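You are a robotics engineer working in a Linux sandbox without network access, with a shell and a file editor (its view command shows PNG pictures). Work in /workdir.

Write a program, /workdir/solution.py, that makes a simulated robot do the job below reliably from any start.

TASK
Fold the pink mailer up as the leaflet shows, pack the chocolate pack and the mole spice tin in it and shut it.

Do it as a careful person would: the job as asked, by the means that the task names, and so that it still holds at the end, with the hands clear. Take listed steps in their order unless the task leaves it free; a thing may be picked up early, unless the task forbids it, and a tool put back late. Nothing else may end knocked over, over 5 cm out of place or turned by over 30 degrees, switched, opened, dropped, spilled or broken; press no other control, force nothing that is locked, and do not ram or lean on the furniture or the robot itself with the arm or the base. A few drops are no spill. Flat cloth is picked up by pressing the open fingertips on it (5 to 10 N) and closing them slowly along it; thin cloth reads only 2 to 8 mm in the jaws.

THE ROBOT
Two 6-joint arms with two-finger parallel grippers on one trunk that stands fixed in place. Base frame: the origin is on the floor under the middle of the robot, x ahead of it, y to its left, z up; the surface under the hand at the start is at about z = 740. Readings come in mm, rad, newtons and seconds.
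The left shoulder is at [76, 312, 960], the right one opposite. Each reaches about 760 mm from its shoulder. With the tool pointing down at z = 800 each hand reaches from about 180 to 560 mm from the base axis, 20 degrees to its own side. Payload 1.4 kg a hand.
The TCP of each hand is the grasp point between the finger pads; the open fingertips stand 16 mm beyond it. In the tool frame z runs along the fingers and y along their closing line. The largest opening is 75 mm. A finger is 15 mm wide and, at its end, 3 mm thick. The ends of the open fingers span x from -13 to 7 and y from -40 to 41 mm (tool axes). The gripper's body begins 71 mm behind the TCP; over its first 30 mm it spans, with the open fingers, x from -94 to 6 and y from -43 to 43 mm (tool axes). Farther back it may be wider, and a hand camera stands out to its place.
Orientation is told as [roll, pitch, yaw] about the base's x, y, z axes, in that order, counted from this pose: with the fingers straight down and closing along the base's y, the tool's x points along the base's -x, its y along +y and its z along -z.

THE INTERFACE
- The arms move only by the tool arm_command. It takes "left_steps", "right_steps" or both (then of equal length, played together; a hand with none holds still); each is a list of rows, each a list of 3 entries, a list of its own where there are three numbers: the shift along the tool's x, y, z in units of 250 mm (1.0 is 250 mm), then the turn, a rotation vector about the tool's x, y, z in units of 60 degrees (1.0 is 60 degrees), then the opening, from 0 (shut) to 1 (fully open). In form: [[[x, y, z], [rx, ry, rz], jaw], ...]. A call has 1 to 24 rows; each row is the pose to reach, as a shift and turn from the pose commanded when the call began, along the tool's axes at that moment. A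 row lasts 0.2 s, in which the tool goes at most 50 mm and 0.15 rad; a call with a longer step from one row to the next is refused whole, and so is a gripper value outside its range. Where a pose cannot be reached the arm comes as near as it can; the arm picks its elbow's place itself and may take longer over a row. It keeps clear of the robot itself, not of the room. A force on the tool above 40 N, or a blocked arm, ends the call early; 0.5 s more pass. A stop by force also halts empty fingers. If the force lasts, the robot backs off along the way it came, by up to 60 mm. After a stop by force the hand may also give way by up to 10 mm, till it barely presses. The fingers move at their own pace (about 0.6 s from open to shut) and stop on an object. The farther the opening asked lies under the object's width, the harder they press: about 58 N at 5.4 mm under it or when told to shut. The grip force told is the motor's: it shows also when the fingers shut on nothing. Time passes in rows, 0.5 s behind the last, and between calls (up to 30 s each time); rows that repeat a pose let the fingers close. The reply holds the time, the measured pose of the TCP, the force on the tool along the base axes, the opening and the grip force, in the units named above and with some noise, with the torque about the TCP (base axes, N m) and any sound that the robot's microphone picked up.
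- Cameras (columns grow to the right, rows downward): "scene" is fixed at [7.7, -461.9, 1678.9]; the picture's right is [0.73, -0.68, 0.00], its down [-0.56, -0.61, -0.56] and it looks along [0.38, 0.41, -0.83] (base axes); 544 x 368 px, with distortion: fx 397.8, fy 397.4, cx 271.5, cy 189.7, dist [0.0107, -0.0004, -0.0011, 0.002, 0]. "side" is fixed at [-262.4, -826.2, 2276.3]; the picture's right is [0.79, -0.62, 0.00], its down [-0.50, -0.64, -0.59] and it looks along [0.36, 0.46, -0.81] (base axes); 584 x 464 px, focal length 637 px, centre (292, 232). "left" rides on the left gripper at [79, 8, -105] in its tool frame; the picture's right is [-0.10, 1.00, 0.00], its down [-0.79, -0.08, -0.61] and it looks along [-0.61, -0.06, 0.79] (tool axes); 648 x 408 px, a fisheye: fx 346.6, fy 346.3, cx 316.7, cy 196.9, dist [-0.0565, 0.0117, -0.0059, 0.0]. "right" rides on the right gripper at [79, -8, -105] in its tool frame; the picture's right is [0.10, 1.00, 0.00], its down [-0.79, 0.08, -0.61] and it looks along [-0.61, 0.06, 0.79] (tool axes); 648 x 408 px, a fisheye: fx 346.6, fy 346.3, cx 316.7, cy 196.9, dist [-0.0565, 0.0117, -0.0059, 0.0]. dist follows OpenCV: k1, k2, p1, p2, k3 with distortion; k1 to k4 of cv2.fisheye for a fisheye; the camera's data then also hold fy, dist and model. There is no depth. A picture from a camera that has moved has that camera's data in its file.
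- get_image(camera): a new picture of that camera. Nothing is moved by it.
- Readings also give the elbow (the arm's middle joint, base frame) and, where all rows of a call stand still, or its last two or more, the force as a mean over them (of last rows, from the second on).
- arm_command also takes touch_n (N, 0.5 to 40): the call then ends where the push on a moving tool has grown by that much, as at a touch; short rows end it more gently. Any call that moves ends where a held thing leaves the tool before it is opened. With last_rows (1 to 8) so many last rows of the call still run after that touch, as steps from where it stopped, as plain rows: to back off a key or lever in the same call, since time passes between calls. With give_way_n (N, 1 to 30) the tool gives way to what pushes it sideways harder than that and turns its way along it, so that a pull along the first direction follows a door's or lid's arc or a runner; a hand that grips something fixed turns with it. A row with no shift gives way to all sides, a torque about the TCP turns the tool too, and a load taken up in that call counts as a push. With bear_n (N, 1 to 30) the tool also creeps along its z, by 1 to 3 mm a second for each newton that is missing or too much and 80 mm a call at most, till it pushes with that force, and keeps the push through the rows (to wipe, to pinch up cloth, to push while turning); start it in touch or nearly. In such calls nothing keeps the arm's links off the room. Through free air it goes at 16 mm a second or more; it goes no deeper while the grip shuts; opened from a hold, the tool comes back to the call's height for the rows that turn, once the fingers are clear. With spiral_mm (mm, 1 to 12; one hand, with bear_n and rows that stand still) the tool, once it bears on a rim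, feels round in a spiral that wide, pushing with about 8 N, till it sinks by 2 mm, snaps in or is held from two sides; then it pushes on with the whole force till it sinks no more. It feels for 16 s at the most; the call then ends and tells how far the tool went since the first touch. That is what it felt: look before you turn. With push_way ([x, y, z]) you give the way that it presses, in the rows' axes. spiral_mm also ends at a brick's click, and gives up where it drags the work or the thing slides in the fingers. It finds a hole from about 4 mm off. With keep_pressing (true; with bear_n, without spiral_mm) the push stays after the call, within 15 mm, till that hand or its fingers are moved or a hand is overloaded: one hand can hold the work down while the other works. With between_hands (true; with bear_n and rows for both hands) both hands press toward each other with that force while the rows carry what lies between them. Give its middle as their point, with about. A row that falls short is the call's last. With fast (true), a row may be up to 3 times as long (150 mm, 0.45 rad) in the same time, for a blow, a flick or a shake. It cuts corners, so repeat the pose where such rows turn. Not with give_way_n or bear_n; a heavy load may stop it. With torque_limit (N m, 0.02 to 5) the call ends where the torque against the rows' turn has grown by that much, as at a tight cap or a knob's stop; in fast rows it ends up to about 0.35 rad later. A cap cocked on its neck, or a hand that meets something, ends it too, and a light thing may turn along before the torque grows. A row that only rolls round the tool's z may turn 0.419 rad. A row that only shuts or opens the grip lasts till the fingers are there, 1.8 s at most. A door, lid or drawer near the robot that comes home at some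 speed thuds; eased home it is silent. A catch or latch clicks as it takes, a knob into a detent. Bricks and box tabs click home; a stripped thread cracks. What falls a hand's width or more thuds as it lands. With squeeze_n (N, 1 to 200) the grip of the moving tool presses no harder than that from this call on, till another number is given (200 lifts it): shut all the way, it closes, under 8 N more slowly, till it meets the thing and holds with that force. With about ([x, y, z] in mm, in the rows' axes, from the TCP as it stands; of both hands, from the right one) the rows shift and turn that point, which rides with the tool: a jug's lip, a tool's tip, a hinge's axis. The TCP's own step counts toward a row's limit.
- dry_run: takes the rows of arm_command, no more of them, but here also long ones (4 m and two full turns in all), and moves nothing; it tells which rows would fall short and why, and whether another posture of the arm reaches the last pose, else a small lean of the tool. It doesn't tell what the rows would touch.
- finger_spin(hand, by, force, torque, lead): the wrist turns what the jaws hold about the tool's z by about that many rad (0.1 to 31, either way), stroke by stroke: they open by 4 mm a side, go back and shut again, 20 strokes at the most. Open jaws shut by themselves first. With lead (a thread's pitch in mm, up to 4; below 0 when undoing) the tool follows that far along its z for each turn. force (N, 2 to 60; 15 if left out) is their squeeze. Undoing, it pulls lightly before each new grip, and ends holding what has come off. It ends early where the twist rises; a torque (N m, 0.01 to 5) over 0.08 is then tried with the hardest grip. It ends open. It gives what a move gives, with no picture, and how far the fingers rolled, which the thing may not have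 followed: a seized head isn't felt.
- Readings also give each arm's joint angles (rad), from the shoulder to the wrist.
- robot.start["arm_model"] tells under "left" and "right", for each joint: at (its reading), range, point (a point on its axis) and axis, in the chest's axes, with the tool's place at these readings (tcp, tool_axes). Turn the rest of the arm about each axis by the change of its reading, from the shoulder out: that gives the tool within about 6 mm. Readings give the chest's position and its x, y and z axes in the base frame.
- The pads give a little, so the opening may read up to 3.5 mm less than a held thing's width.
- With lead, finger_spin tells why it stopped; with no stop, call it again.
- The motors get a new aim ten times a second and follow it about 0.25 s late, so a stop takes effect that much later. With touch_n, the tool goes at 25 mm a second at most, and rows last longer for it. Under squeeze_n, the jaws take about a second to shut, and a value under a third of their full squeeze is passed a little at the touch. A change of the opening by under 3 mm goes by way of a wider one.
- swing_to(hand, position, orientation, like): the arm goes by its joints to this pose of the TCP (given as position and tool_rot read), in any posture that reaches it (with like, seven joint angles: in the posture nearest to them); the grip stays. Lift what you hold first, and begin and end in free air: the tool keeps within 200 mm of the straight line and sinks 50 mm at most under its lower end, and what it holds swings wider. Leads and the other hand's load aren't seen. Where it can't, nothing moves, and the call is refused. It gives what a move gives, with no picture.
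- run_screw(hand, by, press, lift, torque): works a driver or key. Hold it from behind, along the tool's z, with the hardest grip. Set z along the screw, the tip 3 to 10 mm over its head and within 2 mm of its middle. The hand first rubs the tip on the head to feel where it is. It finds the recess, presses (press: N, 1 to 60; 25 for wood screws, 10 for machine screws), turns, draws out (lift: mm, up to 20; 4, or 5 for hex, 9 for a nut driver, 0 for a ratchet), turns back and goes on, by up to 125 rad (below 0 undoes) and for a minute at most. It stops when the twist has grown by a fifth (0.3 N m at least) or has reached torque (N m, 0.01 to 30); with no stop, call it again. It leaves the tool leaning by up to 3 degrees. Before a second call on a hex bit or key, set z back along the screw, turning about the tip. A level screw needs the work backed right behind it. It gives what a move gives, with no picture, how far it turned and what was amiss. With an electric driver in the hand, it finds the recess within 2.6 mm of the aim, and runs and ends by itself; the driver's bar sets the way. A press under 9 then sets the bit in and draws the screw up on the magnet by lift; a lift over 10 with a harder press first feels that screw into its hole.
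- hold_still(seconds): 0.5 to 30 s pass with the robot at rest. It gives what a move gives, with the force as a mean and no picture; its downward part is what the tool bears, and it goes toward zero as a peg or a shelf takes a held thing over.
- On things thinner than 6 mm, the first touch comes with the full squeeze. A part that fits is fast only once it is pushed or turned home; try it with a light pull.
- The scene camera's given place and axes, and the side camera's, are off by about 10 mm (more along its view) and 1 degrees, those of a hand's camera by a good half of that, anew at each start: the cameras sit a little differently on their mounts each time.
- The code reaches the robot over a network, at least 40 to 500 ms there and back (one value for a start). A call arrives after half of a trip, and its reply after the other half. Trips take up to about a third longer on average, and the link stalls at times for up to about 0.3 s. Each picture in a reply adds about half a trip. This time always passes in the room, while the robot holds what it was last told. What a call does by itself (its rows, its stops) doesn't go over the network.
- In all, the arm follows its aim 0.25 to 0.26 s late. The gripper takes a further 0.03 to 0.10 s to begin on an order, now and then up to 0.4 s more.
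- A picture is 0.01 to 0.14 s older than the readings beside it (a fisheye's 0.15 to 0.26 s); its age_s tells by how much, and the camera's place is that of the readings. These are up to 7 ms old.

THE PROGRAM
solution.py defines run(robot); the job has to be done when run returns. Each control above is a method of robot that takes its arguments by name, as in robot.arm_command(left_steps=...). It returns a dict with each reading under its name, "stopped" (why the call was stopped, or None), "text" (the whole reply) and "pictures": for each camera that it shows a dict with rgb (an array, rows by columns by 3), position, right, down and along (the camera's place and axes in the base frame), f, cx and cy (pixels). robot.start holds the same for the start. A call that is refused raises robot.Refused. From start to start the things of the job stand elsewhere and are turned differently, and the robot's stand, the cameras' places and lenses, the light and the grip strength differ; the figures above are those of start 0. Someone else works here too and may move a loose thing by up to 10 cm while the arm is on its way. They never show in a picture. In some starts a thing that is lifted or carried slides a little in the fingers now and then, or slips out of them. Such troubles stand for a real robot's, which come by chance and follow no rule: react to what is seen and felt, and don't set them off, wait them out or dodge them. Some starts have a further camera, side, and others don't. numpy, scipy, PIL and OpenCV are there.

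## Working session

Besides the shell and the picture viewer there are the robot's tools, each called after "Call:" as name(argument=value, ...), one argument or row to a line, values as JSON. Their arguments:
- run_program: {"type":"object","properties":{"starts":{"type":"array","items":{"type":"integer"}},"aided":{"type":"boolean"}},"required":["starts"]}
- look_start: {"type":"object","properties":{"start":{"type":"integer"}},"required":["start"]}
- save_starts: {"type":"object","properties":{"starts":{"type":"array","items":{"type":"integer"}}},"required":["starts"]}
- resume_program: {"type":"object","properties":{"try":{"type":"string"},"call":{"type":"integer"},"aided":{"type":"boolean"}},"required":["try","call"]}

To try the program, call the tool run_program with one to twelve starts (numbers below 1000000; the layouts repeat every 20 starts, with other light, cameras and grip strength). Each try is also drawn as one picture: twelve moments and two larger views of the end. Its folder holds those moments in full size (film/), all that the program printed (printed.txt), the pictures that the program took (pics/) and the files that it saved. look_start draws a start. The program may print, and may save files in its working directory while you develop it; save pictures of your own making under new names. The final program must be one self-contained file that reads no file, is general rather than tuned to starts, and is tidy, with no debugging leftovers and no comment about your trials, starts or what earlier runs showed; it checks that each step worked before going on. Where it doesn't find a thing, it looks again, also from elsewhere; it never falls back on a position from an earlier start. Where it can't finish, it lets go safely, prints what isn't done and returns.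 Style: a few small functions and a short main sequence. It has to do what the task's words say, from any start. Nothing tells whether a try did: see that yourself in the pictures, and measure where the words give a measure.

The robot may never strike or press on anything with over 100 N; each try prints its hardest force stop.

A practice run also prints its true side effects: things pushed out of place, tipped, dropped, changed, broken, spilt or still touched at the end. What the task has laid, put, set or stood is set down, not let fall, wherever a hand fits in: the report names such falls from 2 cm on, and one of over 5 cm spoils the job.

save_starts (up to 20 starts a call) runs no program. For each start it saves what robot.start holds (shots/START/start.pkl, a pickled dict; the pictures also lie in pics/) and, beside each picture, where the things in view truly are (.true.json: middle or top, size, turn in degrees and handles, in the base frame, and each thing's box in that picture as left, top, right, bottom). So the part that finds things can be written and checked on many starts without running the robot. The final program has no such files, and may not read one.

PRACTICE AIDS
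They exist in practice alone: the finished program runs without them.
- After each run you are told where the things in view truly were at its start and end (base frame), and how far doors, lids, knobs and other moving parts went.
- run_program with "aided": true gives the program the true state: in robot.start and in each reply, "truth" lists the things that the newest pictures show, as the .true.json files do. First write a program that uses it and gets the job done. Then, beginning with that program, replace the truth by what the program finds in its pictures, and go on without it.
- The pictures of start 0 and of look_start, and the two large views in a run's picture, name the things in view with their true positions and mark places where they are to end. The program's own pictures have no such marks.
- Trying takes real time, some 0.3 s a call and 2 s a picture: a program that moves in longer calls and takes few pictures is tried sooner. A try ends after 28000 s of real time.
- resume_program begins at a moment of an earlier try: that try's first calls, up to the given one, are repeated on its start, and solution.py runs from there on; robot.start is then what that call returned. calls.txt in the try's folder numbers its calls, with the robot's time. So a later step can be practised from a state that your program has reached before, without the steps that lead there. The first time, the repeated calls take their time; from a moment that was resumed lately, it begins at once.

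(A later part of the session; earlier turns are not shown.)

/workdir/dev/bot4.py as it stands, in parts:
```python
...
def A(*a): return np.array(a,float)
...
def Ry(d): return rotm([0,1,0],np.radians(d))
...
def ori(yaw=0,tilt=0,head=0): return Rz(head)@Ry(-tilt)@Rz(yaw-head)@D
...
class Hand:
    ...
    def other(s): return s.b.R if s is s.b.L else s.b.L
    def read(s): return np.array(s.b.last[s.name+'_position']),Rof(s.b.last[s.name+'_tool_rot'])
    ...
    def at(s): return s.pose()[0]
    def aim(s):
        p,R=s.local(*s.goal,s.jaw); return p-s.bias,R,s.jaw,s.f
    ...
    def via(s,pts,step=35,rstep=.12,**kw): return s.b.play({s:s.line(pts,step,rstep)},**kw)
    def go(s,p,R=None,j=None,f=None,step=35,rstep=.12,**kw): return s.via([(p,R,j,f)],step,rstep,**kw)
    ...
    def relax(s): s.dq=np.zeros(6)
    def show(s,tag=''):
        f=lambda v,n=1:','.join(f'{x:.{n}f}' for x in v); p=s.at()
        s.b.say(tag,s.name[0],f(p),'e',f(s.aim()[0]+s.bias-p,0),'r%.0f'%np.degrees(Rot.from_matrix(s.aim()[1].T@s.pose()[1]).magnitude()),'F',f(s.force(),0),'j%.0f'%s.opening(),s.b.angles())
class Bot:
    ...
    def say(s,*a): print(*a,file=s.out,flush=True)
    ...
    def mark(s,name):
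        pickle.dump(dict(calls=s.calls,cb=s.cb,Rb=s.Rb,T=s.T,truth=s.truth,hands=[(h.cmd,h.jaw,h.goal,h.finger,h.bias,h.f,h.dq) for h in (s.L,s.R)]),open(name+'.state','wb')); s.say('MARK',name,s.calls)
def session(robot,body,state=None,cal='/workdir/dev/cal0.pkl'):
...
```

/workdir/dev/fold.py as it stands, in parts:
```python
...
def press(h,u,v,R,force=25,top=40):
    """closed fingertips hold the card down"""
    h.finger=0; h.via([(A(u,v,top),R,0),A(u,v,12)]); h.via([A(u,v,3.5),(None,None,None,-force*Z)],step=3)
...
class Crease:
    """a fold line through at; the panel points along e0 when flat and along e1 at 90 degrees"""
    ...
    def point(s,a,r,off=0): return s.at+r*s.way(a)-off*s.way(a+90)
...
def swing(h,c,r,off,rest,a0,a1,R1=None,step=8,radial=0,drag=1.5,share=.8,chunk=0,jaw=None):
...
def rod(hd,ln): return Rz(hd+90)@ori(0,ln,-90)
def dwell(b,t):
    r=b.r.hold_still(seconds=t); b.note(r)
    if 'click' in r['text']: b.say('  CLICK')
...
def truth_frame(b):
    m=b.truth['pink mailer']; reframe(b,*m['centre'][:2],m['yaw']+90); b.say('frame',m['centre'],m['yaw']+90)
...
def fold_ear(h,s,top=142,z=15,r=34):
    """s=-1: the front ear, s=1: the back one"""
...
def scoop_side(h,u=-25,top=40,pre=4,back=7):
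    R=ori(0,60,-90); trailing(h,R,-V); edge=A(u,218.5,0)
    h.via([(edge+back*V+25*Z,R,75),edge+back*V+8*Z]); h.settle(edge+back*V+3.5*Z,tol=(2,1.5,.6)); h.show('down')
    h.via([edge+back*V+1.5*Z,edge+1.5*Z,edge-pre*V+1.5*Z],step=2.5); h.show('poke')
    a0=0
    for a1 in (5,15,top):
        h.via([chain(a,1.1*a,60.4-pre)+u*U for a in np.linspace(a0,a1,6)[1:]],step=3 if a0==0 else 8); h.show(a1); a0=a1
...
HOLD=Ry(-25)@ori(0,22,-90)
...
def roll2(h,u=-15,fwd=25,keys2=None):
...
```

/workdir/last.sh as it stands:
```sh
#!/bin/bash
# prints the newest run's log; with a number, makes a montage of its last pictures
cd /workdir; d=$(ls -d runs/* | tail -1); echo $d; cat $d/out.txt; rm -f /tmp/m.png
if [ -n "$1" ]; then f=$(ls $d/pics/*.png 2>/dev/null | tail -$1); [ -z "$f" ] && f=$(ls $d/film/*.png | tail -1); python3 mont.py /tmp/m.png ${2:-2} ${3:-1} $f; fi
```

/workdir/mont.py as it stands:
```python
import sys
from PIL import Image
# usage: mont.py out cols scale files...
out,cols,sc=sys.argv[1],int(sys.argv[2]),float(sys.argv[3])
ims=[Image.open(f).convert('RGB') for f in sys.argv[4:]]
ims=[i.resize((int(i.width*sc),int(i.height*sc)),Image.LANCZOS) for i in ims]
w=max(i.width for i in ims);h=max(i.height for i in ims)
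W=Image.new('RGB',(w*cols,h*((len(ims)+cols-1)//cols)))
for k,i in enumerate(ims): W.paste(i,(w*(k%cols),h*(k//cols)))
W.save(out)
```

Call:
resume_program(
  try="049_start0",
  call=163,
  aided=true,
)

```text
start 0: the program ran to its end; ended at 394 s after 33 calls; force stops 0; side effects: gift box is still touched; picture: runs/051_start0/film.png
truly, at the start (base frame, mm): pink mailer middle [318.0, 10.0, 741.0], turned -92.0 degrees; chocolate pack middle [591.0, 195.0, 750.0], turned -7.0 degrees; pink mailer inside top [322.0, 10.0, 743.0], turned -92.0 degrees; mole spice tin middle [509.0, -191.0, 750.0], turned -144.0 degrees; masa trough middle [531.0, -632.0, 752.0], turned -82.0 degrees; pink mailer left inner wall middle [323.0, 199.0, 741.0], turned to -0.0 degrees (shut 90.0, open 0.0); pink mailer right inner wall middle [313.0, -179.0, 741.0], turned to -0.0 degrees (shut 90.0, open 0.0); crank grip middle [705.0, -535.0, 767.0], turned -90.0 degrees; pink mailer left wall top middle [323.0, 165.0, 741.0], turned to -0.0 degrees (shut 90.0, open 0.0); pink mailer right wall top middle [314.0, -145.0, 741.0], turned to -0.0 degrees (shut 90.0, open 0.0); pink mailer left outer wall middle [322.0, 130.0, 741.0], turned to -0.0 degrees (shut 90.0, open 0.0)
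truly, at the end (base frame, mm): pink mailer middle [432.0, 10.0, 741.0], turned -91.0 degrees; chocolate pack middle [604.0, 139.0, 750.0], turned 10.0 degrees; mole spice tin middle [509.0, -191.0, 750.0], turned -144.0 degrees; pink mailer left front ear middle [402.0, 96.0, 773.0], turned to 89.4 degrees (shut 90.0, open 0.0); pink mailer left outer wall middle [434.0, 99.0, 773.0], turned to 89.7 degrees (shut 90.0, open 0.0); pink mailer left inner wall middle [434.0, 92.0, 776.0], turned to 104.5 degrees (shut 90.0, open 0.0); pink mailer left wall top middle [434.0, 95.0, 805.0], turned to 74.6 degrees (shut 90.0, open 0.0); pink mailer left back ear middle [467.0, 95.0, 774.0], turned to 89.5 degrees (shut 90.0, open 0.0); pink mailer front wall middle [378.0, 11.0, 773.0], turned to 84.8 degrees (shut 90.0, open 0.0); pink mailer back wall middle [488.0, 9.0, 773.0], turned to 81.7 degrees (shut 90.0, open 0.0); pink mailer right outer wall middle [430.0, -110.0, 742.0], turned to 0.1 degrees (shut 90.0, open 0.0); pink mailer right front ear middle [373.0, -96.0, 771.0], turned to -8.3 degrees (shut 90.0, open 0.0); pink mailer right back ear middle [487.0, -98.0, 771.0], turned to -3.9 degrees (shut 90.0, open 0.0); pink mailer right wall top middle [429.0, -145.0, 742.0], turned to 0.3 degrees (shut 90.0, open 0.0); pink mailer left lid wing middle [503.0, 109.0, 853.0], turned to 9.5 degrees (shut 90.0, open 0.0); pink mailer lid middle [505.0, 9.0, 852.0], turned to -5.8 degrees (shut 90.0, open 0.0)
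truly, parts that move: pink mailer left inner wall turns from 90 (shut) to 0 (open) degrees: -0 at the start, -0.1 to 109.5 on the way, 104.5 at the end; pink mailer right inner wall turns from 90 (shut) to 0 (open) degrees: -0 at the start, -0 to -0 on the way, -0 at the end; pink mailer left wall top turns from 90 (shut) to 0 (open) degrees: -0 at the start, -0 to 86.1 on the way, 74.6 at the end; pink mailer right wall top turns from 90 (shut) to 0 (open) degrees: -0 at the start, -0 to 0.3 on the way, 0.3 at the end; pink mailer left outer wall turns from 90 (shut) to 0 (open) degrees: -0 at the start, -0 to 91.6 on the way, 89.7 at the end; pink mailer front wall turns from 90 (shut) to 0 (open) degrees: 79.9 at the start, 79.9 to 92.7 on the way, 84.8 at the end; pink mailer back wall turns from 90 (shut) to 0 (open) degrees: 82.2 at the start, 81.1 to 82.2 on the way, 81.7 at the end; pink mailer right outer wall turns from 90 (shut) to 0 (open) degrees: 0.1 at the start, 0.1 to 0.4 on the way, 0.1 at the end
```

```bash
cd /workdir; ./last.sh
```

```text
runs/051_start0
frame [425.0, 4.0, 741.0] 2.0
a=100 r=47 l -49.0,74.6,48.7 e 0,-4,3 r1 F -10,6,4 j0 BW=81 FW=93 LBE=99 LFE=87 LOW=10 LWT=20 lid=-6 RBE=-4 RFE=-8 box=6,1,1/-1/t0
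n l -48.6,74.8,48.7 e -0,-4,3 r1 F -6,3,2 j0 
a=55 r=52 l -85.7,71.7,40.5 e 4,-1,1 r1 F 0,1,2 j0 FW=85
nudged l -20.8,240.3,89.1 e 1,1,1 r0 F -3,-2,1 j0 
frame [431.0, 5.0, 741.0] -1.0
MARK nudged 168
under l -16.0,192.1,16.1 e 1,0,1 r0 F 3,2,-4 j0 box=0,0,1/-1/t0
159,74 l -16.0,159.1,74.7 e 1,1,-1 r1 F 3,1,-3 j0 LIW=5 LLW=10 LOW=33 LWT=32
113,96 l -15.8,112.7,95.1 e 1,1,1 r0 F 1,2,-1 j0 LIW=7 LOW=60 LWT=36 box=1,0,1/-1/t0
85,95 l -15.5,86.7,93.3 e 0,-1,1 r1 F -2,1,4 j66 LFE=88 LIW=6 LOW=78 LWT=35
60,80 l -13.0,64.0,77.1 e -2,-3,3 r1 F -3,3,4 j42 LFE=108 LIW=8 LOW=92 LWT=55
54,70 l -13.5,56.7,67.9 e -1,-2,2 r1 F 2,2,3 j48 LFE=107 LIW=9 LWT=79
54,62 l -14.6,53.8,62.3 e -0,1,-1 r1 F 1,-0,5 j47 LBE=98 LFE=97 LIW=15 LOW=91 LWT=82
55,52 l -14.3,59.5,48.4 e -1,-4,3 r1 F 3,-1,2 j41 BW=82 LBE=96 LFE=90 LIW=46 LOW=90 LWT=84
60,42 l -14.8,64.1,38.8 e -0,-3,3 r1 F -0,-1,2 j33 LBE=92 LFE=89 LIW=63 LWT=85
66,34 l -15.6,70.2,33.0 e 1,-3,1 r1 F -2,0,2 j26 LBE=89 LIW=74 LOW=89 LWT=86
72,29 l -16.0,73.5,29.6 e 1,-1,-1 r0 F -2,-0,3 j19 LIW=80
77,26 l -17.3,73.4,27.9 e 2,4,-2 r2 F -3,3,12 j17 LBE=92 LFE=90 LIW=86 LOW=90 LWT=81 box=1,1,1/-1/t0
MARK rolled 185
12 l -16.3,76.4,26.5 e 1,3,-4 r1 F -7,3,23 j16 LFE=92 LIW=93 LWT=76
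32.7 15.8
  EXTRA ['stopped in row 2 (left hand): the held thing left the tool; the commanded pose is now the measured one']
10 l -15.4,85.6,15.2 e 0,-5,5 r2 F -1,-3,3 j10 LBE=90 LFE=90 LIW=108 LWT=73 box=1,3,1/-1/t0
1.2 10.0
8.5 l -16.8,87.2,12.0 e 2,-6,5 r2 F -1,-0,5 j9 LIW=106 LWT=74 box=1,5,1/-1/t0
7.9 9.3
7 l -17.0,87.3,11.6 e 2,-5,3 r2 F -0,-1,8 j9 
21.2 8.9
open l -16.2,88.9,11.8 e 1,-4,3 r1 F 2,-2,-1 j30 LFE=89 LIW=104 LWT=75
```

```bash
cd /workdir; ls runs/051_start0; grep -il click -r runs/051_start0 --include=*.txt; tail -14 runs/051_start0/calls.txt | cut -c1-220
```

```text
calls.txt
film
film.png
log.pkl
nudged.state
out.txt
printed.txt
rolled.state
solution.py
183 374.2 s arm_command
184 375.5 s arm_command
185 376.9 s arm_command
186 378.8 s arm_command
187 380.3 s hold_still
188 381.8 s arm_command
189 382.9 s arm_command
190 384.4 s hold_still
191 386.3 s arm_command
192 387.7 s hold_still
193 389.1 s arm_command
194 390.6 s hold_still
195 392.1 s arm_command
196 394.1 s hold_still
```

View /workdir/runs/051_start0/film.png

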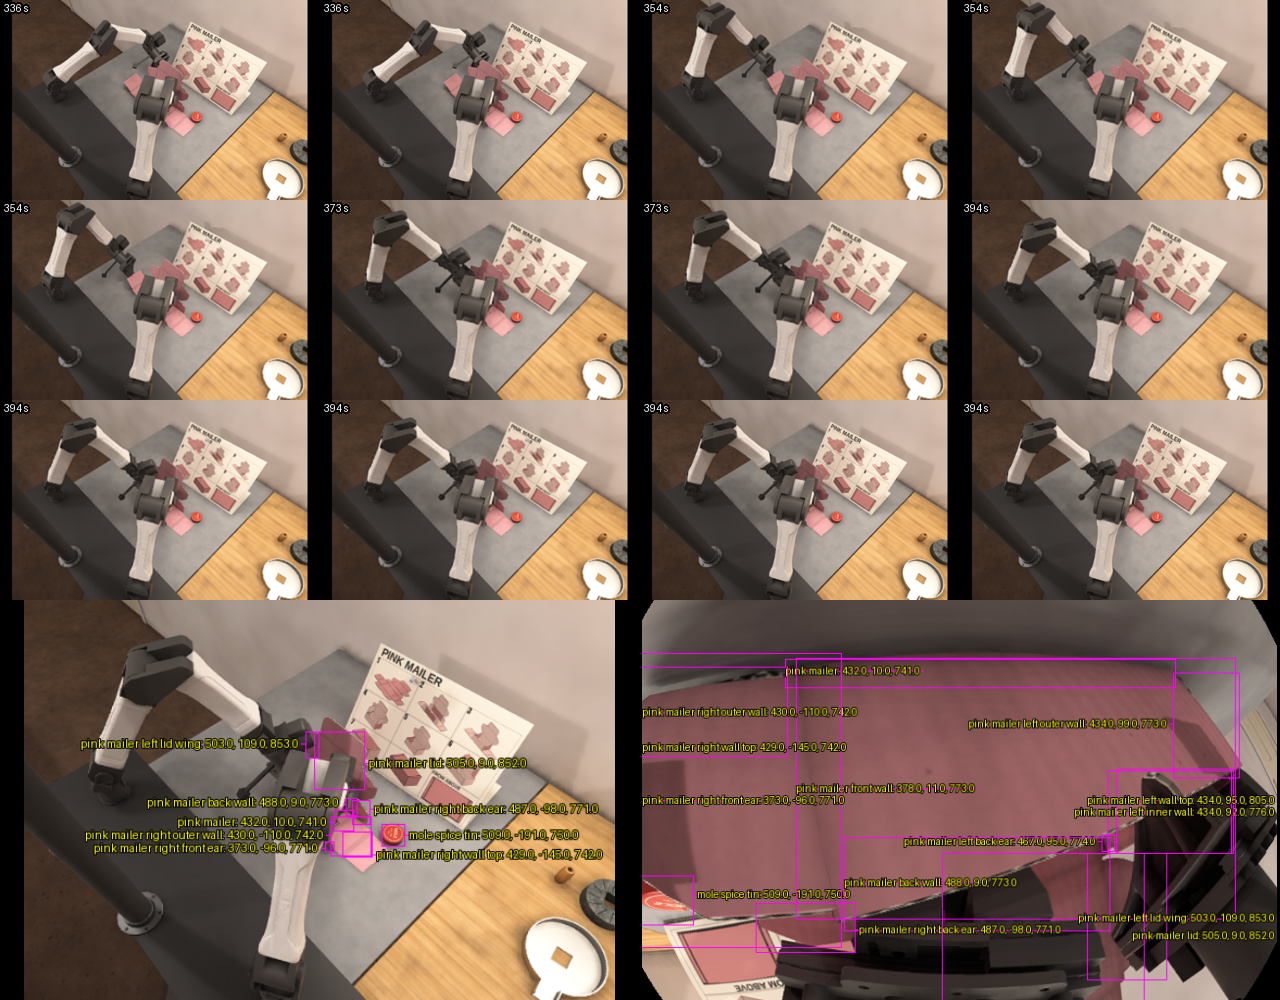

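```bash
cd /workdir
cat > solution.py <<'E'
import sys; sys.path.insert(0,'/workdir/dev')
from fold import *
def body(b):
    L,R=b.L,b.R
    L.finger=0; L.relax(); p=L.at(); L.show('s')
    L.go(A(-16,84,27),None,14,O); L.show(14)
    for j in (10,6.5):
        L.go(A(-16,85,27),None,j,step=2); dwell(b,.5); L.show(j); b.say(b.last['left_gripper_force'],b.last['left_opening'])
    L.go(None,None,30,O); dwell(b,.5); L.show('open')
    L.go(A(-40,85,85)); L.show('up'); b.mark('hooked')
    Rl=Ry(-20)@ori(0,10,-90)
    L.go(A(-5,83,80),Rl,0); L.go(A(-5,83,69),step=4); L.show('top')
    for f in (6,12,20,28):
        L.go(A(-5,83,68),None,None,-f*Z,step=3); L.show(f)
    L.go(A(-5,83,70),None,None,O); L.go(A(-20,83,90)); L.show('up'); b.mark('pressed'); b.say(b.last['text'])
def run(robot): session(robot,body,'051_start0/rolled')
E
```

```text
(no output)
```

Call:
resume_program(
  try="051_start0",
  call=185,
  aided=true,
)

```text
start 0: the program ran to its end; ended at 403 s after 17 calls; force stops 0; side effects: gift box is still touched; picture: runs/052_start0/film.png
truly, at the start (base frame, mm): pink mailer middle [318.0, 10.0, 741.0], turned -92.0 degrees; chocolate pack middle [591.0, 195.0, 750.0], turned -7.0 degrees; pink mailer inside top [322.0, 10.0, 743.0], turned -92.0 degrees; mole spice tin middle [509.0, -191.0, 750.0], turned -144.0 degrees; masa trough middle [531.0, -632.0, 752.0], turned -82.0 degrees; pink mailer left inner wall middle [323.0, 199.0, 741.0], turned to -0.0 degrees (shut 90.0, open 0.0); pink mailer right inner wall middle [313.0, -179.0, 741.0], turned to -0.0 degrees (shut 90.0, open 0.0); crank grip middle [705.0, -535.0, 767.0], turned -90.0 degrees; pink mailer left wall top middle [323.0, 165.0, 741.0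], turned to -0.0 degrees (shut 90.0, open 0.0); pink mailer right wall top middle [314.0, -145.0, 741.0], turned to -0.0 degrees (shut 90.0, open 0.0); pink mailer left outer wall middle [322.0, 130.0, 741.0], turned to -0.0 degrees (shut 90.0, open 0.0)
truly, at the end (base frame, mm): pink mailer middle [432.0, 8.0, 741.0], turned -91.0 degrees; chocolate pack middle [604.0, 139.0, 750.0], turned 10.0 degrees; mole spice tin middle [509.0, -191.0, 750.0], turned -144.0 degrees; pink mailer left inner wall middle [433.0, 104.0, 805.0], turned to 64.5 degrees (shut 90.0, open 0.0); pink mailer front wall middle [378.0, 8.0, 773.0], turned to 85.1 degrees (shut 90.0, open 0.0); pink mailer left wall top middle [434.0, 135.0, 794.0], turned to 49.3 degrees (shut 90.0, open 0.0); pink mailer left front ear middle [401.0, 95.0, 773.0], turned to 85.6 degrees (shut 90.0, open 0.0); pink mailer back wall middle [488.0, 7.0, 773.0], turned to 82.2 degrees (shut 90.0, open 0.0); pink mailer left outer wall middle [433.0, 116.0, 766.0], turned to 51.3 degrees (shut 90.0, open 0.0); pink mailer left back ear middle [466.0, 89.0, 774.0], turned to 98.8 degrees (shut 90.0, open 0.0); pink mailer right outer wall middle [430.0, -112.0, 742.0], turned to 0.2 degrees (shut 90.0, open 0.0); pink mailer right front ear middle [373.0, -99.0, 771.0], turned to -8.3 degrees (shut 90.0, open 0.0); pink mailer left lid wing middle [501.0, 106.0, 853.0], turned to 9.5 degrees (shut 90.0, open 0.0); pink mailer right back ear middle [487.0, -101.0, 771.0], turned to -3.9 degrees (shut 90.0, open 0.0); pink mailer right wall top middle [430.0, -147.0, 742.0], turned to 0.3 degrees (shut 90.0, open 0.0); pink mailer lid middle [503.0, 7.0, 852.0], turned to -5.8 degrees (shut 90.0, open 0.0)
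truly, parts that move: pink mailer left inner wall turns from 90 (shut) to 0 (open) degrees: -0 at the start, -0.1 to 110.7 on the way, 64.5 at the end; pink mailer right inner wall turns from 90 (shut) to 0 (open) degrees: -0 at the start, -0 to -0 on the way, -0 at the end; pink mailer left wall top turns from 90 (shut) to 0 (open) degrees: -0 at the start, -0 to 86.1 on the way, 49.3 at the end; pink mailer right wall top turns from 90 (shut) to 0 (open) degrees: -0 at the start, -0 to 0.3 on the way, 0.3 at the end; pink mailer left outer wall turns from 90 (shut) to 0 (open) degrees: -0 at the start, -0 to 91.6 on the way, 51.3 at the end; pink mailer front wall turns from 90 (shut) to 0 (open) degrees: 79.9 at the start, 79.9 to 92.7 on the way, 85.1 at the end; pink mailer back wall turns from 90 (shut) to 0 (open) degrees: 82.2 at the start, 81.1 to 83 on the way, 82.2 at the end; pink mailer right outer wall turns from 90 (shut) to 0 (open) degrees: 0.1 at the start, 0.1 to 0.4 on the way, 0.2 at the end
```

```bash
cd /workdir; ./last.sh | cut -c1-200
```

```text
runs/052_start0
s l -17.2,81.8,27.7 e 2,3,-2 r2 F -3,4,12 j17 BW=82 FW=85 LBE=92 LFE=90 LIW=86 LLW=10 LOW=90 LWT=81 lid=-6 RBE=-4 RFE=-8 box=1,1,1/-1/t0
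14 l -16.7,80.6,28.7 e 1,4,-2 r1 F -4,3,5 j16 LIW=90 LWT=78
  EXTRA ['stopped in row 1 (left hand): the held thing left the tool; the commanded pose is now the measured one']
10 l -15.8,85.4,27.6 e -0,0,-1 r0 F -2,1,4 j10 LBE=90 LIW=110 LWT=69
7.0 9.6
6.5 l -15.2,86.7,27.8 e -1,-1,-1 r0 F 0,-1,5 j9 LIW=111
29.6 8.7
open l -14.9,86.3,28.3 e -1,-0,-2 r1 F 0,1,1 j30 LBE=89 LFE=89 LIW=97 LOW=89 LWT=68
up l -38.9,86.2,84.3 e -1,-0,1 r0 F 5,-1,-2 j30 BW=81 LBE=88 LFE=87 LIW=64 LOW=51 LWT=49 box=1,3,1/-1/t0
MARK hooked 194
top l -4.5,83.9,69.0 e -1,-0,-0 r0 F -1,-0,2 j0 LIW=67 LOW=50 LWT=51
6 l -4.5,83.9,67.5 e -0,-0,0 r0 F 1,-1,8 j0 LBE=91 LOW=51 LWT=50
12 l -4.8,82.4,66.4 e -0,1,1 r0 F -1,0,12 j0 LBE=96 LOW=53
20 l -5.2,80.4,64.7 e 0,3,3 r1 F -2,1,20 j0 BW=82 LBE=105 LFE=92 LOW=56
28 l -7.8,79.1,62.0 e 3,5,6 r1 F -3,-1,23 j0 BW=83 LBE=113 LFE=99 LIW=68 LOW=59
up l -20.7,83.2,87.8 e 1,1,2 r0 F 5,-1,-2 j0 BW=82 LBE=99 LFE=86 LIW=64 LOW=51 LWT=49
MARK pressed 202
t: 402.3
left_position: [408.7, 88.1, 846.4]
left_tool_rot: [-0.211, -0.351, -0.022]
left_wrist_force: [4.6, -1.3, -1.6]
left_wrist_torque: [0.02, 0.01, -0.02]
left_opening: 0.1
left_gripper_force: 45.3
left_joint angles: [0.485, 0.419, 0.0, 1.885, 0.433, 1.532, 0.433]
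left_elbow: [173.6, 240.2, 1201.4]
right_position: [424.4, -16.4, 763.9]
right_tool_rot: [0.421, -0.476, -0.042]
right_wrist_force: [-1.4, -0.7, 3.8]
right_wrist_torque: [0.01, 0.03, -0.01]
right_opening: 0.1
right_gripper_force: 44.0
right_joint angles: [0.579, 0.67, 0.0, 1.979, -0.127, 1.484, 0.546]
right_elbow: [213.6, -199.8, 1166.9]
left joints allow a turn about the tool's z of: [2.618, -1.571]
chest position: [-0.2, -0.0, 960.0]
chest axes: [[1.0, 0.0, 0.0001], [0.0, 1.0, 0.0], [-0.0001, 0.0, 1.0]]
```

```bash
cd /workdir
cat > solution.py <<'E'
import sys; sys.path.insert(0,'/workdir/dev')
from fold import *
def body(b):
    L,R=b.L,b.R
    L.finger=0; L.relax(); L.show('s'); R.show()
    L.go(A(-16,84,29),None,17,O); L.show(17)
    L.go(A(-16,85,29),None,8.3,step=2); dwell(b,.5); L.show('shut'); b.say(b.last['left_gripper_force'],b.last['left_opening']); R.show()
    for z in (24,18,12):
        L.go(A(-16,85,z),None,None,-18*Z,step=3); L.show(z)
    L.go(L.at(),None,None,O); L.go(None,None,30,O); dwell(b,.5); L.show('open')
    L.go(A(-40,85,85)); L.show('up'); b.mark('hooked')
    Rl=Ry(-20)@ori(0,10,-90)
    L.go(A(-5,83,80),Rl,0); L.go(A(-5,83,69),step=4); L.show('top')
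    for f in (6,12,20,28):
        L.go(A(-5,83,68),None,None,-f*Z,step=3); L.show(f)
    L.go(A(-5,83,70),None,None,O); L.go(A(-20,83,90)); L.show('up'); b.mark('pressed')
def run(robot): session(robot,body,'051_start0/rolled')
E
```

```text
(no output)
```

Call:
resume_program(
  try="051_start0",
  call=185,
  aided=true,
)

```text
start 0: the program ran to its end; ended at 405 s after 18 calls; force stops 0; side effects: gift box is still touched; picture: runs/053_start0/film.png
truly, at the start (base frame, mm): pink mailer middle [318.0, 10.0, 741.0], turned -92.0 degrees; chocolate pack middle [591.0, 195.0, 750.0], turned -7.0 degrees; pink mailer inside top [322.0, 10.0, 743.0], turned -92.0 degrees; mole spice tin middle [509.0, -191.0, 750.0], turned -144.0 degrees; masa trough middle [531.0, -632.0, 752.0], turned -82.0 degrees; pink mailer left inner wall middle [323.0, 199.0, 741.0], turned to -0.0 degrees (shut 90.0, open 0.0); pink mailer right inner wall middle [313.0, -179.0, 741.0], turned to -0.0 degrees (shut 90.0, open 0.0); crank grip middle [705.0, -535.0, 767.0], turned -90.0 degrees; pink mailer left wall top middle [323.0, 165.0, 741.0], turned to -0.0 degrees (shut 90.0, open 0.0); pink mailer right wall top middle [314.0, -145.0, 741.0], turned to -0.0 degrees (shut 90.0, open 0.0); pink mailer left outer wall middle [322.0, 130.0, 741.0], turned to -0.0 degrees (shut 90.0, open 0.0)
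truly, at the end (base frame, mm): pink mailer middle [432.0, 6.0, 741.0], turned -91.0 degrees; chocolate pack middle [604.0, 139.0, 750.0], turned 10.0 degrees; mole spice tin middle [509.0, -191.0, 750.0], turned -144.0 degrees; pink mailer left wall top middle [434.0, 91.0, 805.0], turned to 83.2 degrees (shut 90.0, open 0.0); pink mailer front wall middle [378.0, 7.0, 773.0], turned to 84.6 degrees (shut 90.0, open 0.0); pink mailer back wall middle [488.0, 5.0, 773.0], turned to 82.6 degrees (shut 90.0, open 0.0); pink mailer left front ear middle [402.0, 92.0, 774.0], turned to 89.4 degrees (shut 90.0, open 0.0); pink mailer left inner wall middle [434.0, 87.0, 775.0], turned to 96.1 degrees (shut 90.0, open 0.0); pink mailer left outer wall middle [434.0, 94.0, 773.0], turned to 89.5 degrees (shut 90.0, open 0.0); pink mailer right outer wall middle [430.0, -114.0, 742.0], turned to 0.4 degrees (shut 90.0, open 0.0); pink mailer left back ear middle [467.0, 90.0, 774.0], turned to 89.4 degrees (shut 90.0, open 0.0); pink mailer right front ear middle [373.0, -100.0, 771.0], turned to -8.3 degrees (shut 90.0, open 0.0); pink mailer left lid wing middle [502.0, 104.0, 853.0], turned to 9.5 degrees (shut 90.0, open 0.0); pink mailer right back ear middle [487.0, -103.0, 771.0], turned to -3.9 degrees (shut 90.0, open 0.0); pink mailer right wall top middle [429.0, -149.0, 742.0], turned to 0.3 degrees (shut 90.0, open 0.0); pink mailer lid middle [503.0, 4.0, 853.0], turned to -5.8 degrees (shut 90.0, open 0.0)
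truly, parts that move: pink mailer left inner wall turns from 90 (shut) to 0 (open) degrees: -0 at the start, -0 to 111.2 on the way, 96.1 at the end; pink mailer right inner wall turns from 90 (shut) to 0 (open) degrees: -0 at the start, -0 to -0 on the way, -0 at the end; pink mailer left wall top turns from 90 (shut) to 0 (open) degrees: -0 at the start, -0 to 83.2 on the way, 83.2 at the end; pink mailer right wall top turns from 90 (shut) to 0 (open) degrees: -0 at the start, -0 to 0.3 on the way, 0.3 at the end; pink mailer left outer wall turns from 90 (shut) to 0 (open) degrees: -0 at the start, -0 to 90.1 on the way, 89.5 at the end; pink mailer left front ear turns from 90 (shut) to 0 (open) degrees: 89.6 at the start, 89.3 to 89.7 on the way, 89.4 at the end; pink mailer left back ear turns from 90 (shut) to 0 (open) degrees: 92 at the start, 89.3 to 92 on the way, 89.4 at the end; pink mailer front wall turns from 90 (shut) to 0 (open) degrees: 84.9 at the start, 84.6 to 84.9 on the way, 84.6 at the end
```

```bash
cd /workdir; ./last.sh | cut -c1-200
```

```text
runs/053_start0
s l -17.2,81.8,27.7 e 2,3,-2 r2 F -3,4,12 j17 BW=82 FW=85 LBE=92 LFE=90 LIW=86 LLW=10 LOW=90 LWT=81 lid=-6 RBE=-4 RFE=-8 box=1,1,1/-1/t0
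 r -7.3,28.9,0.4 e 1,0,3 r1 F -1,2,19 j0 
17 l -15.8,82.1,28.4 e -0,3,0 r1 F 2,-2,0 j17 LBE=89 LFE=89 LIW=98 LOW=89 LWT=71 box=1,0,1/-1/t0
shut l -16.0,85.0,28.3 e -0,1,1 r0 F 2,-1,0 j9 LBE=90 LFE=90 LIW=111 LOW=90 LWT=69
9.9 9.1
 r -7.2,28.9,0.5 e 1,0,3 r1 F -2,2,20 j0 
24 l -16.3,86.8,20.7 e 0,-1,3 r1 F -4,1,17 j9 LIW=101 LWT=80 box=1,1,1/-1/t0
  EXTRA ['heard: click']
18 l -15.6,86.8,16.1 e -0,-1,2 r1 F -1,-0,17 j9 
12 l -15.4,86.2,10.7 e -1,-0,1 r1 F -1,1,17 j9 
open l -14.1,86.5,12.1 e -1,1,-1 r0 F 2,-0,-1 j30 LBE=89 LFE=89 LIW=100 LWT=79
up l -39.9,85.5,83.2 e -0,0,2 r0 F 3,-1,-1 j30 
MARK hooked 195
top l -4.3,83.9,70.1 e -1,-0,-1 r0 F -0,1,2 j0 
6 l -5.9,85.2,67.2 e 1,-1,1 r0 F 2,-0,7 j0 LBE=90 LFE=90
12 l -5.9,85.8,66.0 e 1,-2,2 r0 F 2,-1,12 j0 
20 l -6.8,85.9,64.2 e 2,-2,4 r1 F -3,2,20 j0 LBE=91 LIW=98 LWT=81
28 l -9.6,86.4,62.1 e 5,-3,6 r1 F -1,1,25 j0 LIW=96 LWT=83
up l -20.6,85.5,89.9 e 1,-2,-0 r0 F 4,-1,-1 j0 BW=83 LBE=89 LFE=89
MARK pressed 203
```

```bash
cd /workdir
cat >> dev/fold.py <<'E'
def roll3(h,u=-15):
    roll2(h,u,keys2=[((54,70),40,None,(0,-5)),((54,62),38,None,(0,-7)),((55,52),30,None,(3,-6)),((60,43),20,None,(4,-4)),((67,39),8,None,(3,-2))])
    h.finger=0; h.relax(); h.go(A(u,83,38),Ry(-25)@ori(0,0,-90),20,O); h.show('straddle')
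    h.go(A(u,85,38),None,8.3,step=2); dwell(h.b,.5); h.show('shut'); h.b.say(h.b.last[h.name+'_gripper_force'])
    h.via([(A(u,85,34),None,None,-18*Z),A(u,85,12)],step=3); h.show('slid')
    h.go(h.at(),None,None,O); h.go(None,None,30,O); h.go(A(u-25,85,85)); h.show('up')
E
cat > solution.py <<'E'
import sys; sys.path.insert(0,'/workdir/dev')
from fold import *
def body(b):
    L,R=b.L,b.R
    R.via([(None,None,None,O),R.aim()[0]+8*Z,A(-25,50,80),A(-30,200,110)]); truth_frame(b)
    press(L,-5,25,HOLD,20,top=85); L.show('hold')
    fold_ear(R,-1,152); R.via([A(0,190,50)]); fold_ear(R,1,152); b.mark('rears')
    scoop_side(R); R.via([(A(-25,235,50),None,None,O),A(-25,250,100)],step=20); b.mark('rscoop')
    roll3(R); b.mark('rside')
def run(robot): session(robot,body,'053_start0/pressed')
E
```

```text
(no output)
```

Call:
resume_program(
  try="053_start0",
  call=203,
  aided=true,
)

```text
start 0: the program ran to its end; ended at 514 s after 56 calls; force stops 1, the hardest at 43 N; side effects: gift box is still touched; gift box right side is still touched; gift box right inner is still touched; picture: runs/054_start0/film.png
truly, at the start (base frame, mm): pink mailer middle [318.0, 10.0, 741.0], turned -92.0 degrees; chocolate pack middle [591.0, 195.0, 750.0], turned -7.0 degrees; pink mailer inside top [322.0, 10.0, 743.0], turned -92.0 degrees; mole spice tin middle [509.0, -191.0, 750.0], turned -144.0 degrees; masa trough middle [531.0, -632.0, 752.0], turned -82.0 degrees; pink mailer left inner wall middle [323.0, 199.0, 741.0], turned to -0.0 degrees (shut 90.0, open 0.0); pink mailer right inner wall middle [313.0, -179.0, 741.0], turned to -0.0 degrees (shut 90.0, open 0.0); crank grip middle [705.0, -535.0, 767.0], turned -90.0 degrees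; pink mailer left wall top middle [323.0, 165.0, 741.0], turned to -0.0 degrees (shut 90.0, open 0.0); pink mailer right wall top middle [314.0, -145.0, 741.0], turned to -0.0 degrees (shut 90.0, open 0.0); pink mailer left outer wall middle [322.0, 130.0, 741.0], turned to -0.0 degrees (shut 90.0, open 0.0)
truly, at the end (base frame, mm): pink mailer middle [434.0, 4.0, 741.0], turned -92.0 degrees; chocolate pack middle [604.0, 139.0, 750.0], turned 10.0 degrees; mole spice tin middle [509.0, -191.0, 750.0], turned -144.0 degrees; pink mailer right wall top middle [432.0, -80.0, 806.0], turned to 71.2 degrees (shut 90.0, open 0.0); pink mailer right inner wall middle [432.0, -73.0, 776.0], turned to 101.3 degrees (shut 90.0, open 0.0); pink mailer right outer wall middle [431.0, -83.0, 773.0], turned to 90.6 degrees (shut 90.0, open 0.0); pink mailer right front ear middle [400.0, -78.0, 774.0], turned to 93.1 degrees (shut 90.0, open 0.0); pink mailer right back ear middle [464.0, -80.0, 774.0], turned to 93.0 degrees (shut 90.0, open 0.0); pink mailer left inner wall middle [436.0, 86.0, 775.0], turned to 96.2 degrees (shut 90.0, open 0.0); pink mailer left outer wall middle [436.0, 93.0, 773.0], turned to 89.5 degrees (shut 90.0, open 0.0); pink mailer left front ear middle [404.0, 90.0, 774.0], turned to 89.4 degrees (shut 90.0, open 0.0); pink mailer front wall middle [379.0, 6.0, 773.0], turned to 84.4 degrees (shut 90.0, open 0.0); pink mailer left wall top middle [436.0, 90.0, 805.0], turned to 83.1 degrees (shut 90.0, open 0.0); pink mailer back wall middle [489.0, 3.0, 773.0], turned to 83.0 degrees (shut 90.0, open 0.0); pink mailer right lid wing middle [501.0, -98.0, 853.0], turned to -0.0 degrees (shut 90.0, open 0.0); pink mailer lid middle [504.0,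 2.0, 853.0], turned to -5.7 degrees (shut 90.0, open 0.0)
truly, parts that move: pink mailer left inner wall turns from 90 (shut) to 0 (open) degrees: -0 at the start, -0 to 111.2 on the way, 96.2 at the end; pink mailer right inner wall turns from 90 (shut) to 0 (open) degrees: -0 at the start, -0 to 101.3 on the way, 101.3 at the end; pink mailer left wall top turns from 90 (shut) to 0 (open) degrees: -0 at the start, -0 to 83.2 on the way, 83.1 at the end; pink mailer right wall top turns from 90 (shut) to 0 (open) degrees: -0 at the start, -0 to 87.5 on the way, 71.2 at the end; pink mailer left outer wall turns from 90 (shut) to 0 (open) degrees: -0 at the start, -0 to 90.1 on the way, 89.5 at the end; pink mailer left front ear turns from 90 (shut) to 0 (open) degrees: 89.6 at the start, 89.3 to 89.7 on the way, 89.4 at the end; pink mailer left back ear turns from 90 (shut) to 0 (open) degrees: 92 at the start, 89.3 to 92 on the way, 89.4 at the end; pink mailer front wall turns from 90 (shut) to 0 (open) degrees: 84.9 at the start, 84.4 to 84.9 on the way, 84.4 at the end
```

```bash
cd /workdir; ./last.sh | cut -c1-200
```

```text
runs/054_start0
frame [432.0, 6.0, 741.0] -1.0
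hold l -7.0,28.3,0.2 e 2,-2,3 r1 F -2,5,23 j0 BW=83 FW=85 LBE=89 LFE=89 LIW=96 LLW=10 LOW=90 LWT=83 lid=-6 RFE=-8 box=0,0,1/-1/t0
ear r -81.4,119.6,16.3 e 1,-1,-1 r1 F 0,1,2 j0 LLW=9
a=53 r=35 r -32.2,113.8,16.1 e -1,1,-1 r0 F -3,3,3 j0 RBE=-4 RFE=50
a=108 r=30 r -22.9,79.4,16.1 e 5,4,-1 r1 F -2,3,2 j0 RFE=109 box=0,-1,1/-1/t0
a=155 r=32 r -34.7,58.9,14.1 e 3,-2,1 r1 F 1,1,-3 j0 RFE=151 box=1,-1,1/-1/t0
top r -34.5,58.6,14.2 e 2,-1,1 r1 F 2,1,-1 j0 RFE=152
a=76 r=35 r -20.7,98.9,12.1 e 1,-2,3 r1 F -0,-1,-1 j0 RFE=89
off r -21.2,143.5,33.3 e 1,-2,2 r1 F -0,-0,-2 j0 
ear r 81.0,120.9,15.7 e -0,-2,-1 r1 F -3,0,2 j0 
a=56 r=35 r 27.8,110.2,14.7 e 3,2,0 r1 F 5,1,-2 j0 RBE=53
a=103 r=33 r 19.2,81.5,17.4 e -1,2,-2 r1 F -0,2,-1 j0 RBE=106
a=154 r=29 r 35.6,61.8,14.8 e -3,-4,0 r1 F -1,2,-0 j0 RBE=166
top r 35.9,62.0,14.8 e -4,-5,0 r1 F -0,1,-2 j0 box=1,-2,1/-1/t0
a=77 r=33 r 21.9,98.5,13.9 e -2,-2,1 r1 F -2,0,0 j0 RBE=97
off r 20.1,142.2,34.7 e -0,-0,0 r0 F 3,-1,-4 j0 
MARK rears 231
down r -26.4,225.9,3.7 e 1,-2,-0 r0 F 1,2,-0 j75 
poke r -26.2,219.4,2.7 e 1,-7,-1 r1 F 2,11,4 j74 
5 r -26.1,219.7,11.9 e 1,-8,6 r2 F 0,7,-1 j75 RIW=2 ROW=2 RWT=2
15 r -26.6,210.4,44.0 e 2,-9,6 r3 F 1,5,-1 j75 RIW=13 ROW=6 RWT=13
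40 r -26.0,146.8,101.7 e 1,-3,2 r1 F 4,1,-2 j75 RIW=15 RWT=47
MARK rscoop 239
under r -16.6,191.0,17.5 e 2,-1,-1 r0 F 2,1,-2 j0 RIW=1 ROW=11 RWT=22 box=2,-2,1/-1/t0
159,74 r -14.0,156.5,76.3 e -1,1,-3 r1 F 3,1,-3 j0 FW=84 RIW=5 ROW=36 RWT=34
113,96 r -15.3,111.2,96.1 e 0,-0,0 r0 F 1,2,-3 j0 RIW=6 ROW=64
85,95 r -15.9,83.5,92.8 e 1,-0,2 r0 F -0,1,3 j66 ROW=82 RWT=36
60,80 r -13.6,61.0,79.2 e -1,-3,1 r1 F 1,3,2 j43 RBE=100 RFE=104 RIW=9 ROW=91 RWT=57
54,70 r -14.3,55.6,67.7 e -1,-3,2 r1 F -3,4,4 j48 RBE=99 RFE=103 RIW=10 RWT=78
54,62 r -14.3,54.8,57.8 e -1,-2,4 r1 F -2,1,3 j47 RBE=98 RFE=96 RIW=22 RWT=85
55,52 r -12.1,56.7,49.9 e -3,-3,2 r1 F 0,2,2 j40 RBE=97 RFE=95 RIW=36 RWT=87
60,43 r -10.9,58.8,44.5 e -4,-0,-1 r1 F 3,-0,-0 j36 RBE=95 RFE=90 RIW=47 ROW=90
67,39 r -11.3,67.9,40.6 e -4,-3,-2 r1 F -1,4,-0 j22 RBE=94 RIW=66 RWT=88 box=2,-2,1/-2/t0
  EXTRA ['stopped in row 2 (right hand): the held thing left the tool; the commanded pose is now the measured one']
straddle r -12.4,81.1,39.3 e -3,0,-1 r1 F -1,2,2 j23 RBE=89 RFE=89 RIW=70 ROW=89 RWT=86 box=1,-2,1/-2/t0
shut r -12.0,83.0,39.5 e -3,0,-1 r1 F 3,0,2 j14 RBE=94 RFE=94 RIW=94 ROW=91 RWT=76 box=2,-2,1/-2/t0
39.2
  EXTRA ['stopped in row 9 (right hand): the force on the tool passed its limit at 43 N (the readings are from after the stop); the commanded pose is now the me']
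RuntimeError('stopped') ['body:9', 'roll3:136', 'via:45', 'play:97']
```

```bash
cd /workdir; python3 - <<'E'
s=open('dev/fold.py').read()
i=s.index('def roll3')
s=s[:i]+'''def roll3(h,u=-15):
    roll2(h,u,keys2=[((54,70),40,None,(0,-5)),((54,60),38,None,(0,-7)),((58,44),24,None,(3,-5)),((65,27),6,None,(3,-3))])
    h.finger=0; h.relax(); h.go(A(u,79,24),Ry(-25)@ori(0,0,-90),23,O); h.show('straddle')
    h.via([(A(u,82,26.5),None,17),(A(u,84,29),None,12.5),(A(u,85,31),None,8.3),A(u,85,32)]); h.show('shut'); h.b.say(h.b.last[h.name+'_gripper_force'])
    h.via([(A(u,85,28),None,None,-18*Z),A(u,85,14)],step=3); h.show('slid')
    h.go(h.at(),None,None,O); h.go(None,None,30,O); h.go(A(u-25,85,85)); h.show('up')
'''
open('dev/fold.py','w').write(s)
E
cat > solution.py <<'E'
import sys; sys.path.insert(0,'/workdir/dev')
from fold import *
def body(b):
    L,R=b.L,b.R
    roll3(R); b.mark('rside')
    L.via([(None,None,None,O),L.aim()[0]+8*Z,A(-25,50,80),A(-30,200,110)]); R.go(A(-30,200,110)); truth_frame(b); b.mark('tray')
def run(robot): session(robot,body,'054_start0/rscoop')
E
```

```text
(no output)
```

Call:
resume_program(
  try="054_start0",
  call=239,
  aided=true,
)

```text
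start 0: the program ran to its end; ended at 525 s after 24 calls; force stops 0; side effects: none; picture: runs/055_start0/film.png
truly, at the start (base frame, mm): pink mailer middle [318.0, 10.0, 741.0], turned -92.0 degrees; chocolate pack middle [591.0, 195.0, 750.0], turned -7.0 degrees; pink mailer inside top [322.0, 10.0, 743.0], turned -92.0 degrees; mole spice tin middle [509.0, -191.0, 750.0], turned -144.0 degrees; masa trough middle [531.0, -632.0, 752.0], turned -82.0 degrees; pink mailer left inner wall middle [323.0, 199.0, 741.0], turned to -0.0 degrees (shut 90.0, open 0.0); pink mailer right inner wall middle [313.0, -179.0, 741.0], turned to -0.0 degrees (shut 90.0, open 0.0); crank grip middle [705.0, -535.0, 767.0], turned -90.0 degrees; pink mailer left wall top middle [323.0, 165.0, 741.0], turned to -0.0 degrees (shut 90.0, open 0.0); pink mailer right wall top middle [314.0, -145.0, 741.0], turned to -0.0 degrees (shut 90.0, open 0.0); pink mailer left outer wall middle [322.0, 130.0, 741.0], turned to -0.0 degrees (shut 90.0, open 0.0)
truly, at the end (base frame, mm): pink mailer middle [434.0, 4.0, 741.0], turned -92.0 degrees; chocolate pack middle [604.0, 139.0, 750.0], turned 10.0 degrees; pink mailer inside top [438.0, 4.0, 743.0], turned -92.0 degrees; mole spice tin middle [509.0, -191.0, 750.0], turned -144.0 degrees; pink mailer right wall top middle [432.0, -81.0, 805.0], turned to 82.0 degrees (shut 90.0, open 0.0); pink mailer right lid wing middle [502.0, -98.0, 853.0], turned to -0.0 degrees (shut 90.0, open 0.0); pink mailer left wall top middle [436.0, 90.0, 805.0], turned to 83.2 degrees (shut 90.0, open 0.0); pink mailer right front ear middle [400.0, -80.0, 774.0], turned to 89.4 degrees (shut 90.0, open 0.0); pink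 mailer right outer wall middle [432.0, -84.0, 773.0], turned to 89.5 degrees (shut 90.0, open 0.0); pink mailer right inner wall middle [432.0, -77.0, 775.0], turned to 97.3 degrees (shut 90.0, open 0.0); pink mailer left lid wing middle [504.0, 102.0, 853.0], turned to 9.3 degrees (shut 90.0, open 0.0); pink mailer left front ear middle [405.0, 90.0, 774.0], turned to 89.4 degrees (shut 90.0, open 0.0); pink mailer left outer wall middle [436.0, 93.0, 773.0], turned to 89.5 degrees (shut 90.0, open 0.0); pink mailer right back ear middle [465.0, -82.0, 774.0], turned to 89.4 degrees (shut 90.0, open 0.0); pink mailer left inner wall middle [436.0, 86.0, 775.0], turned to 96.1 degrees (shut 90.0, open 0.0); pink mailer left back ear middle [469.0, 88.0, 774.0], turned to 89.4 degrees (shut 90.0, open 0.0)
truly, parts that move: pink mailer left inner wall turns from 90 (shut) to 0 (open) degrees: -0 at the start, -0 to 96.2 on the way, 96.1 at the end; pink mailer right inner wall turns from 90 (shut) to 0 (open) degrees: -0 at the start, -0 to 111.6 on the way, 97.3 at the end; pink mailer left wall top turns from 90 (shut) to 0 (open) degrees: -0 at the start, -0 to 83.2 on the way, 83.2 at the end; pink mailer right wall top turns from 90 (shut) to 0 (open) degrees: -0 at the start, -0 to 88.2 on the way, 82 at the end; pink mailer left outer wall turns from 90 (shut) to 0 (open) degrees: -0 at the start, -0 to 89.5 on the way, 89.5 at the end; pink mailer front wall turns from 90 (shut) to 0 (open) degrees: 84.6 at the start, 84.5 to 84.6 on the way, 84.5 at the end; pink mailer back wall turns from 90 (shut) to 0 (open) degrees: 82.6 at the start, 82.6 to 82.9 on the way, 82.9 at the end; pink mailer left front ear turns from 90 (shut) to 0 (open) degrees: 89.4 at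 the start, 89.4 to 89.4 on the way, 89.4 at the end
```

```bash
cd /workdir; ./last.sh | cut -c1-200 | tail -14
```

```text
60,80 r -14.0,61.2,77.6 e -1,-3,2 r1 F -3,4,2 j43 RBE=100 RFE=104 RIW=9 ROW=91 RWT=60
54,70 r -14.1,54.9,68.2 e -1,-3,2 r0 F -2,2,4 j48 RBE=99 RFE=103 RWT=78
54,60 r -12.9,55.0,56.0 e -2,-3,4 r1 F -6,3,6 j46 RBE=97 RFE=95 RIW=22 RWT=88
58,44 r -12.2,57.2,45.1 e -3,-1,-1 r1 F 3,-2,-1 j39 RBE=94 RFE=90 RIW=45 ROW=90 RWT=87
65,27 r -13.6,66.2,27.5 e -1,-3,-0 r1 F 4,2,3 j24 RBE=93 RIW=71 RWT=88
straddle r -13.5,80.1,26.2 e -2,-3,-2 r1 F 3,0,2 j21 RIW=77 RWT=86 box=2,-2,1/-2/t0
shut r -13.1,85.8,28.4 e -2,-2,4 r1 F 4,-1,-8 j9 RBE=90 RIW=112 RWT=68 box=2,-2,2/-2/t0
49.7
  EXTRA ['heard: click']
slid r -19.3,89.9,17.3 e 4,-7,-3 r2 F -8,4,36 j9 RIW=99 RWT=82 box=2,-2,1/-2/t0
up r -40.9,84.8,85.1 e 1,-1,-0 r0 F 1,0,-2 j30 RBE=89 RFE=89 RIW=97
MARK rside 261
frame [434.0, 4.0, 741.0] -2.0
MARK tray 263
```

```bash
cd /workdir
cat >> dev/fold.py <<'E'
def grab_lid(h,v=-15,u=59):
    R=ori(-90,15,-90); h.finger=0; up=-R[:,2]; p=A(u+20,v,143)
    h.via([(A(40,150,250),R,75,O),p+100*up]); h.via([p,(A(u,v,143),None,0)],step=15); dwell(h.b,.5); h.show('lid')
def drop_lid(h):
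    p,R,_,_=h.aim(); h.go(None,None,50,O); h.via([p-100*R[:,2]+8*U,A(40,170,250)]); h.show('dropped')
def fold_wing(h,top=145,r=42,u=59):
    c=Crease((u,76.7,122),V,-U,5.5); h.finger=0; R0=rod(-90,70); p=c.point(0,r,0)+25*U
    h.via([(A(40,220,140),R0,0,O),p+60*V+15*Z,p]); h.show('wing')
    swing(h,c,r,7,0,-20,50,step=10,chunk=4)
    swing(h,c,r,4,0,50,100,rod(-80,70),step=10,chunk=3)
    swing(h,c,r,4,0,100,top,rod(-55,70),step=7,chunk=2); dwell(h.b,4); h.show('top'); h.other.show()
    h.relax(); swing(h,c,r,6,150,top,70,rod(-80,70),step=20); h.via([(h.aim()[0]+70*V+20*Z,None,None,O)]); h.show('off')
E
cat > solution.py <<'E'
import sys; sys.path.insert(0,'/workdir/dev')
from fold import *
def body(b):
    L,R=b.L,b.R
    grab_lid(R); fold_wing(L); drop_lid(R); b.mark('lwing'); truth_frame(b)
    grab_lid(L); fold_wing(R); drop_lid(L); b.mark('wings')
def run(robot): session(robot,body,'055_start0/tray')
E
```

```text
(no output)
```

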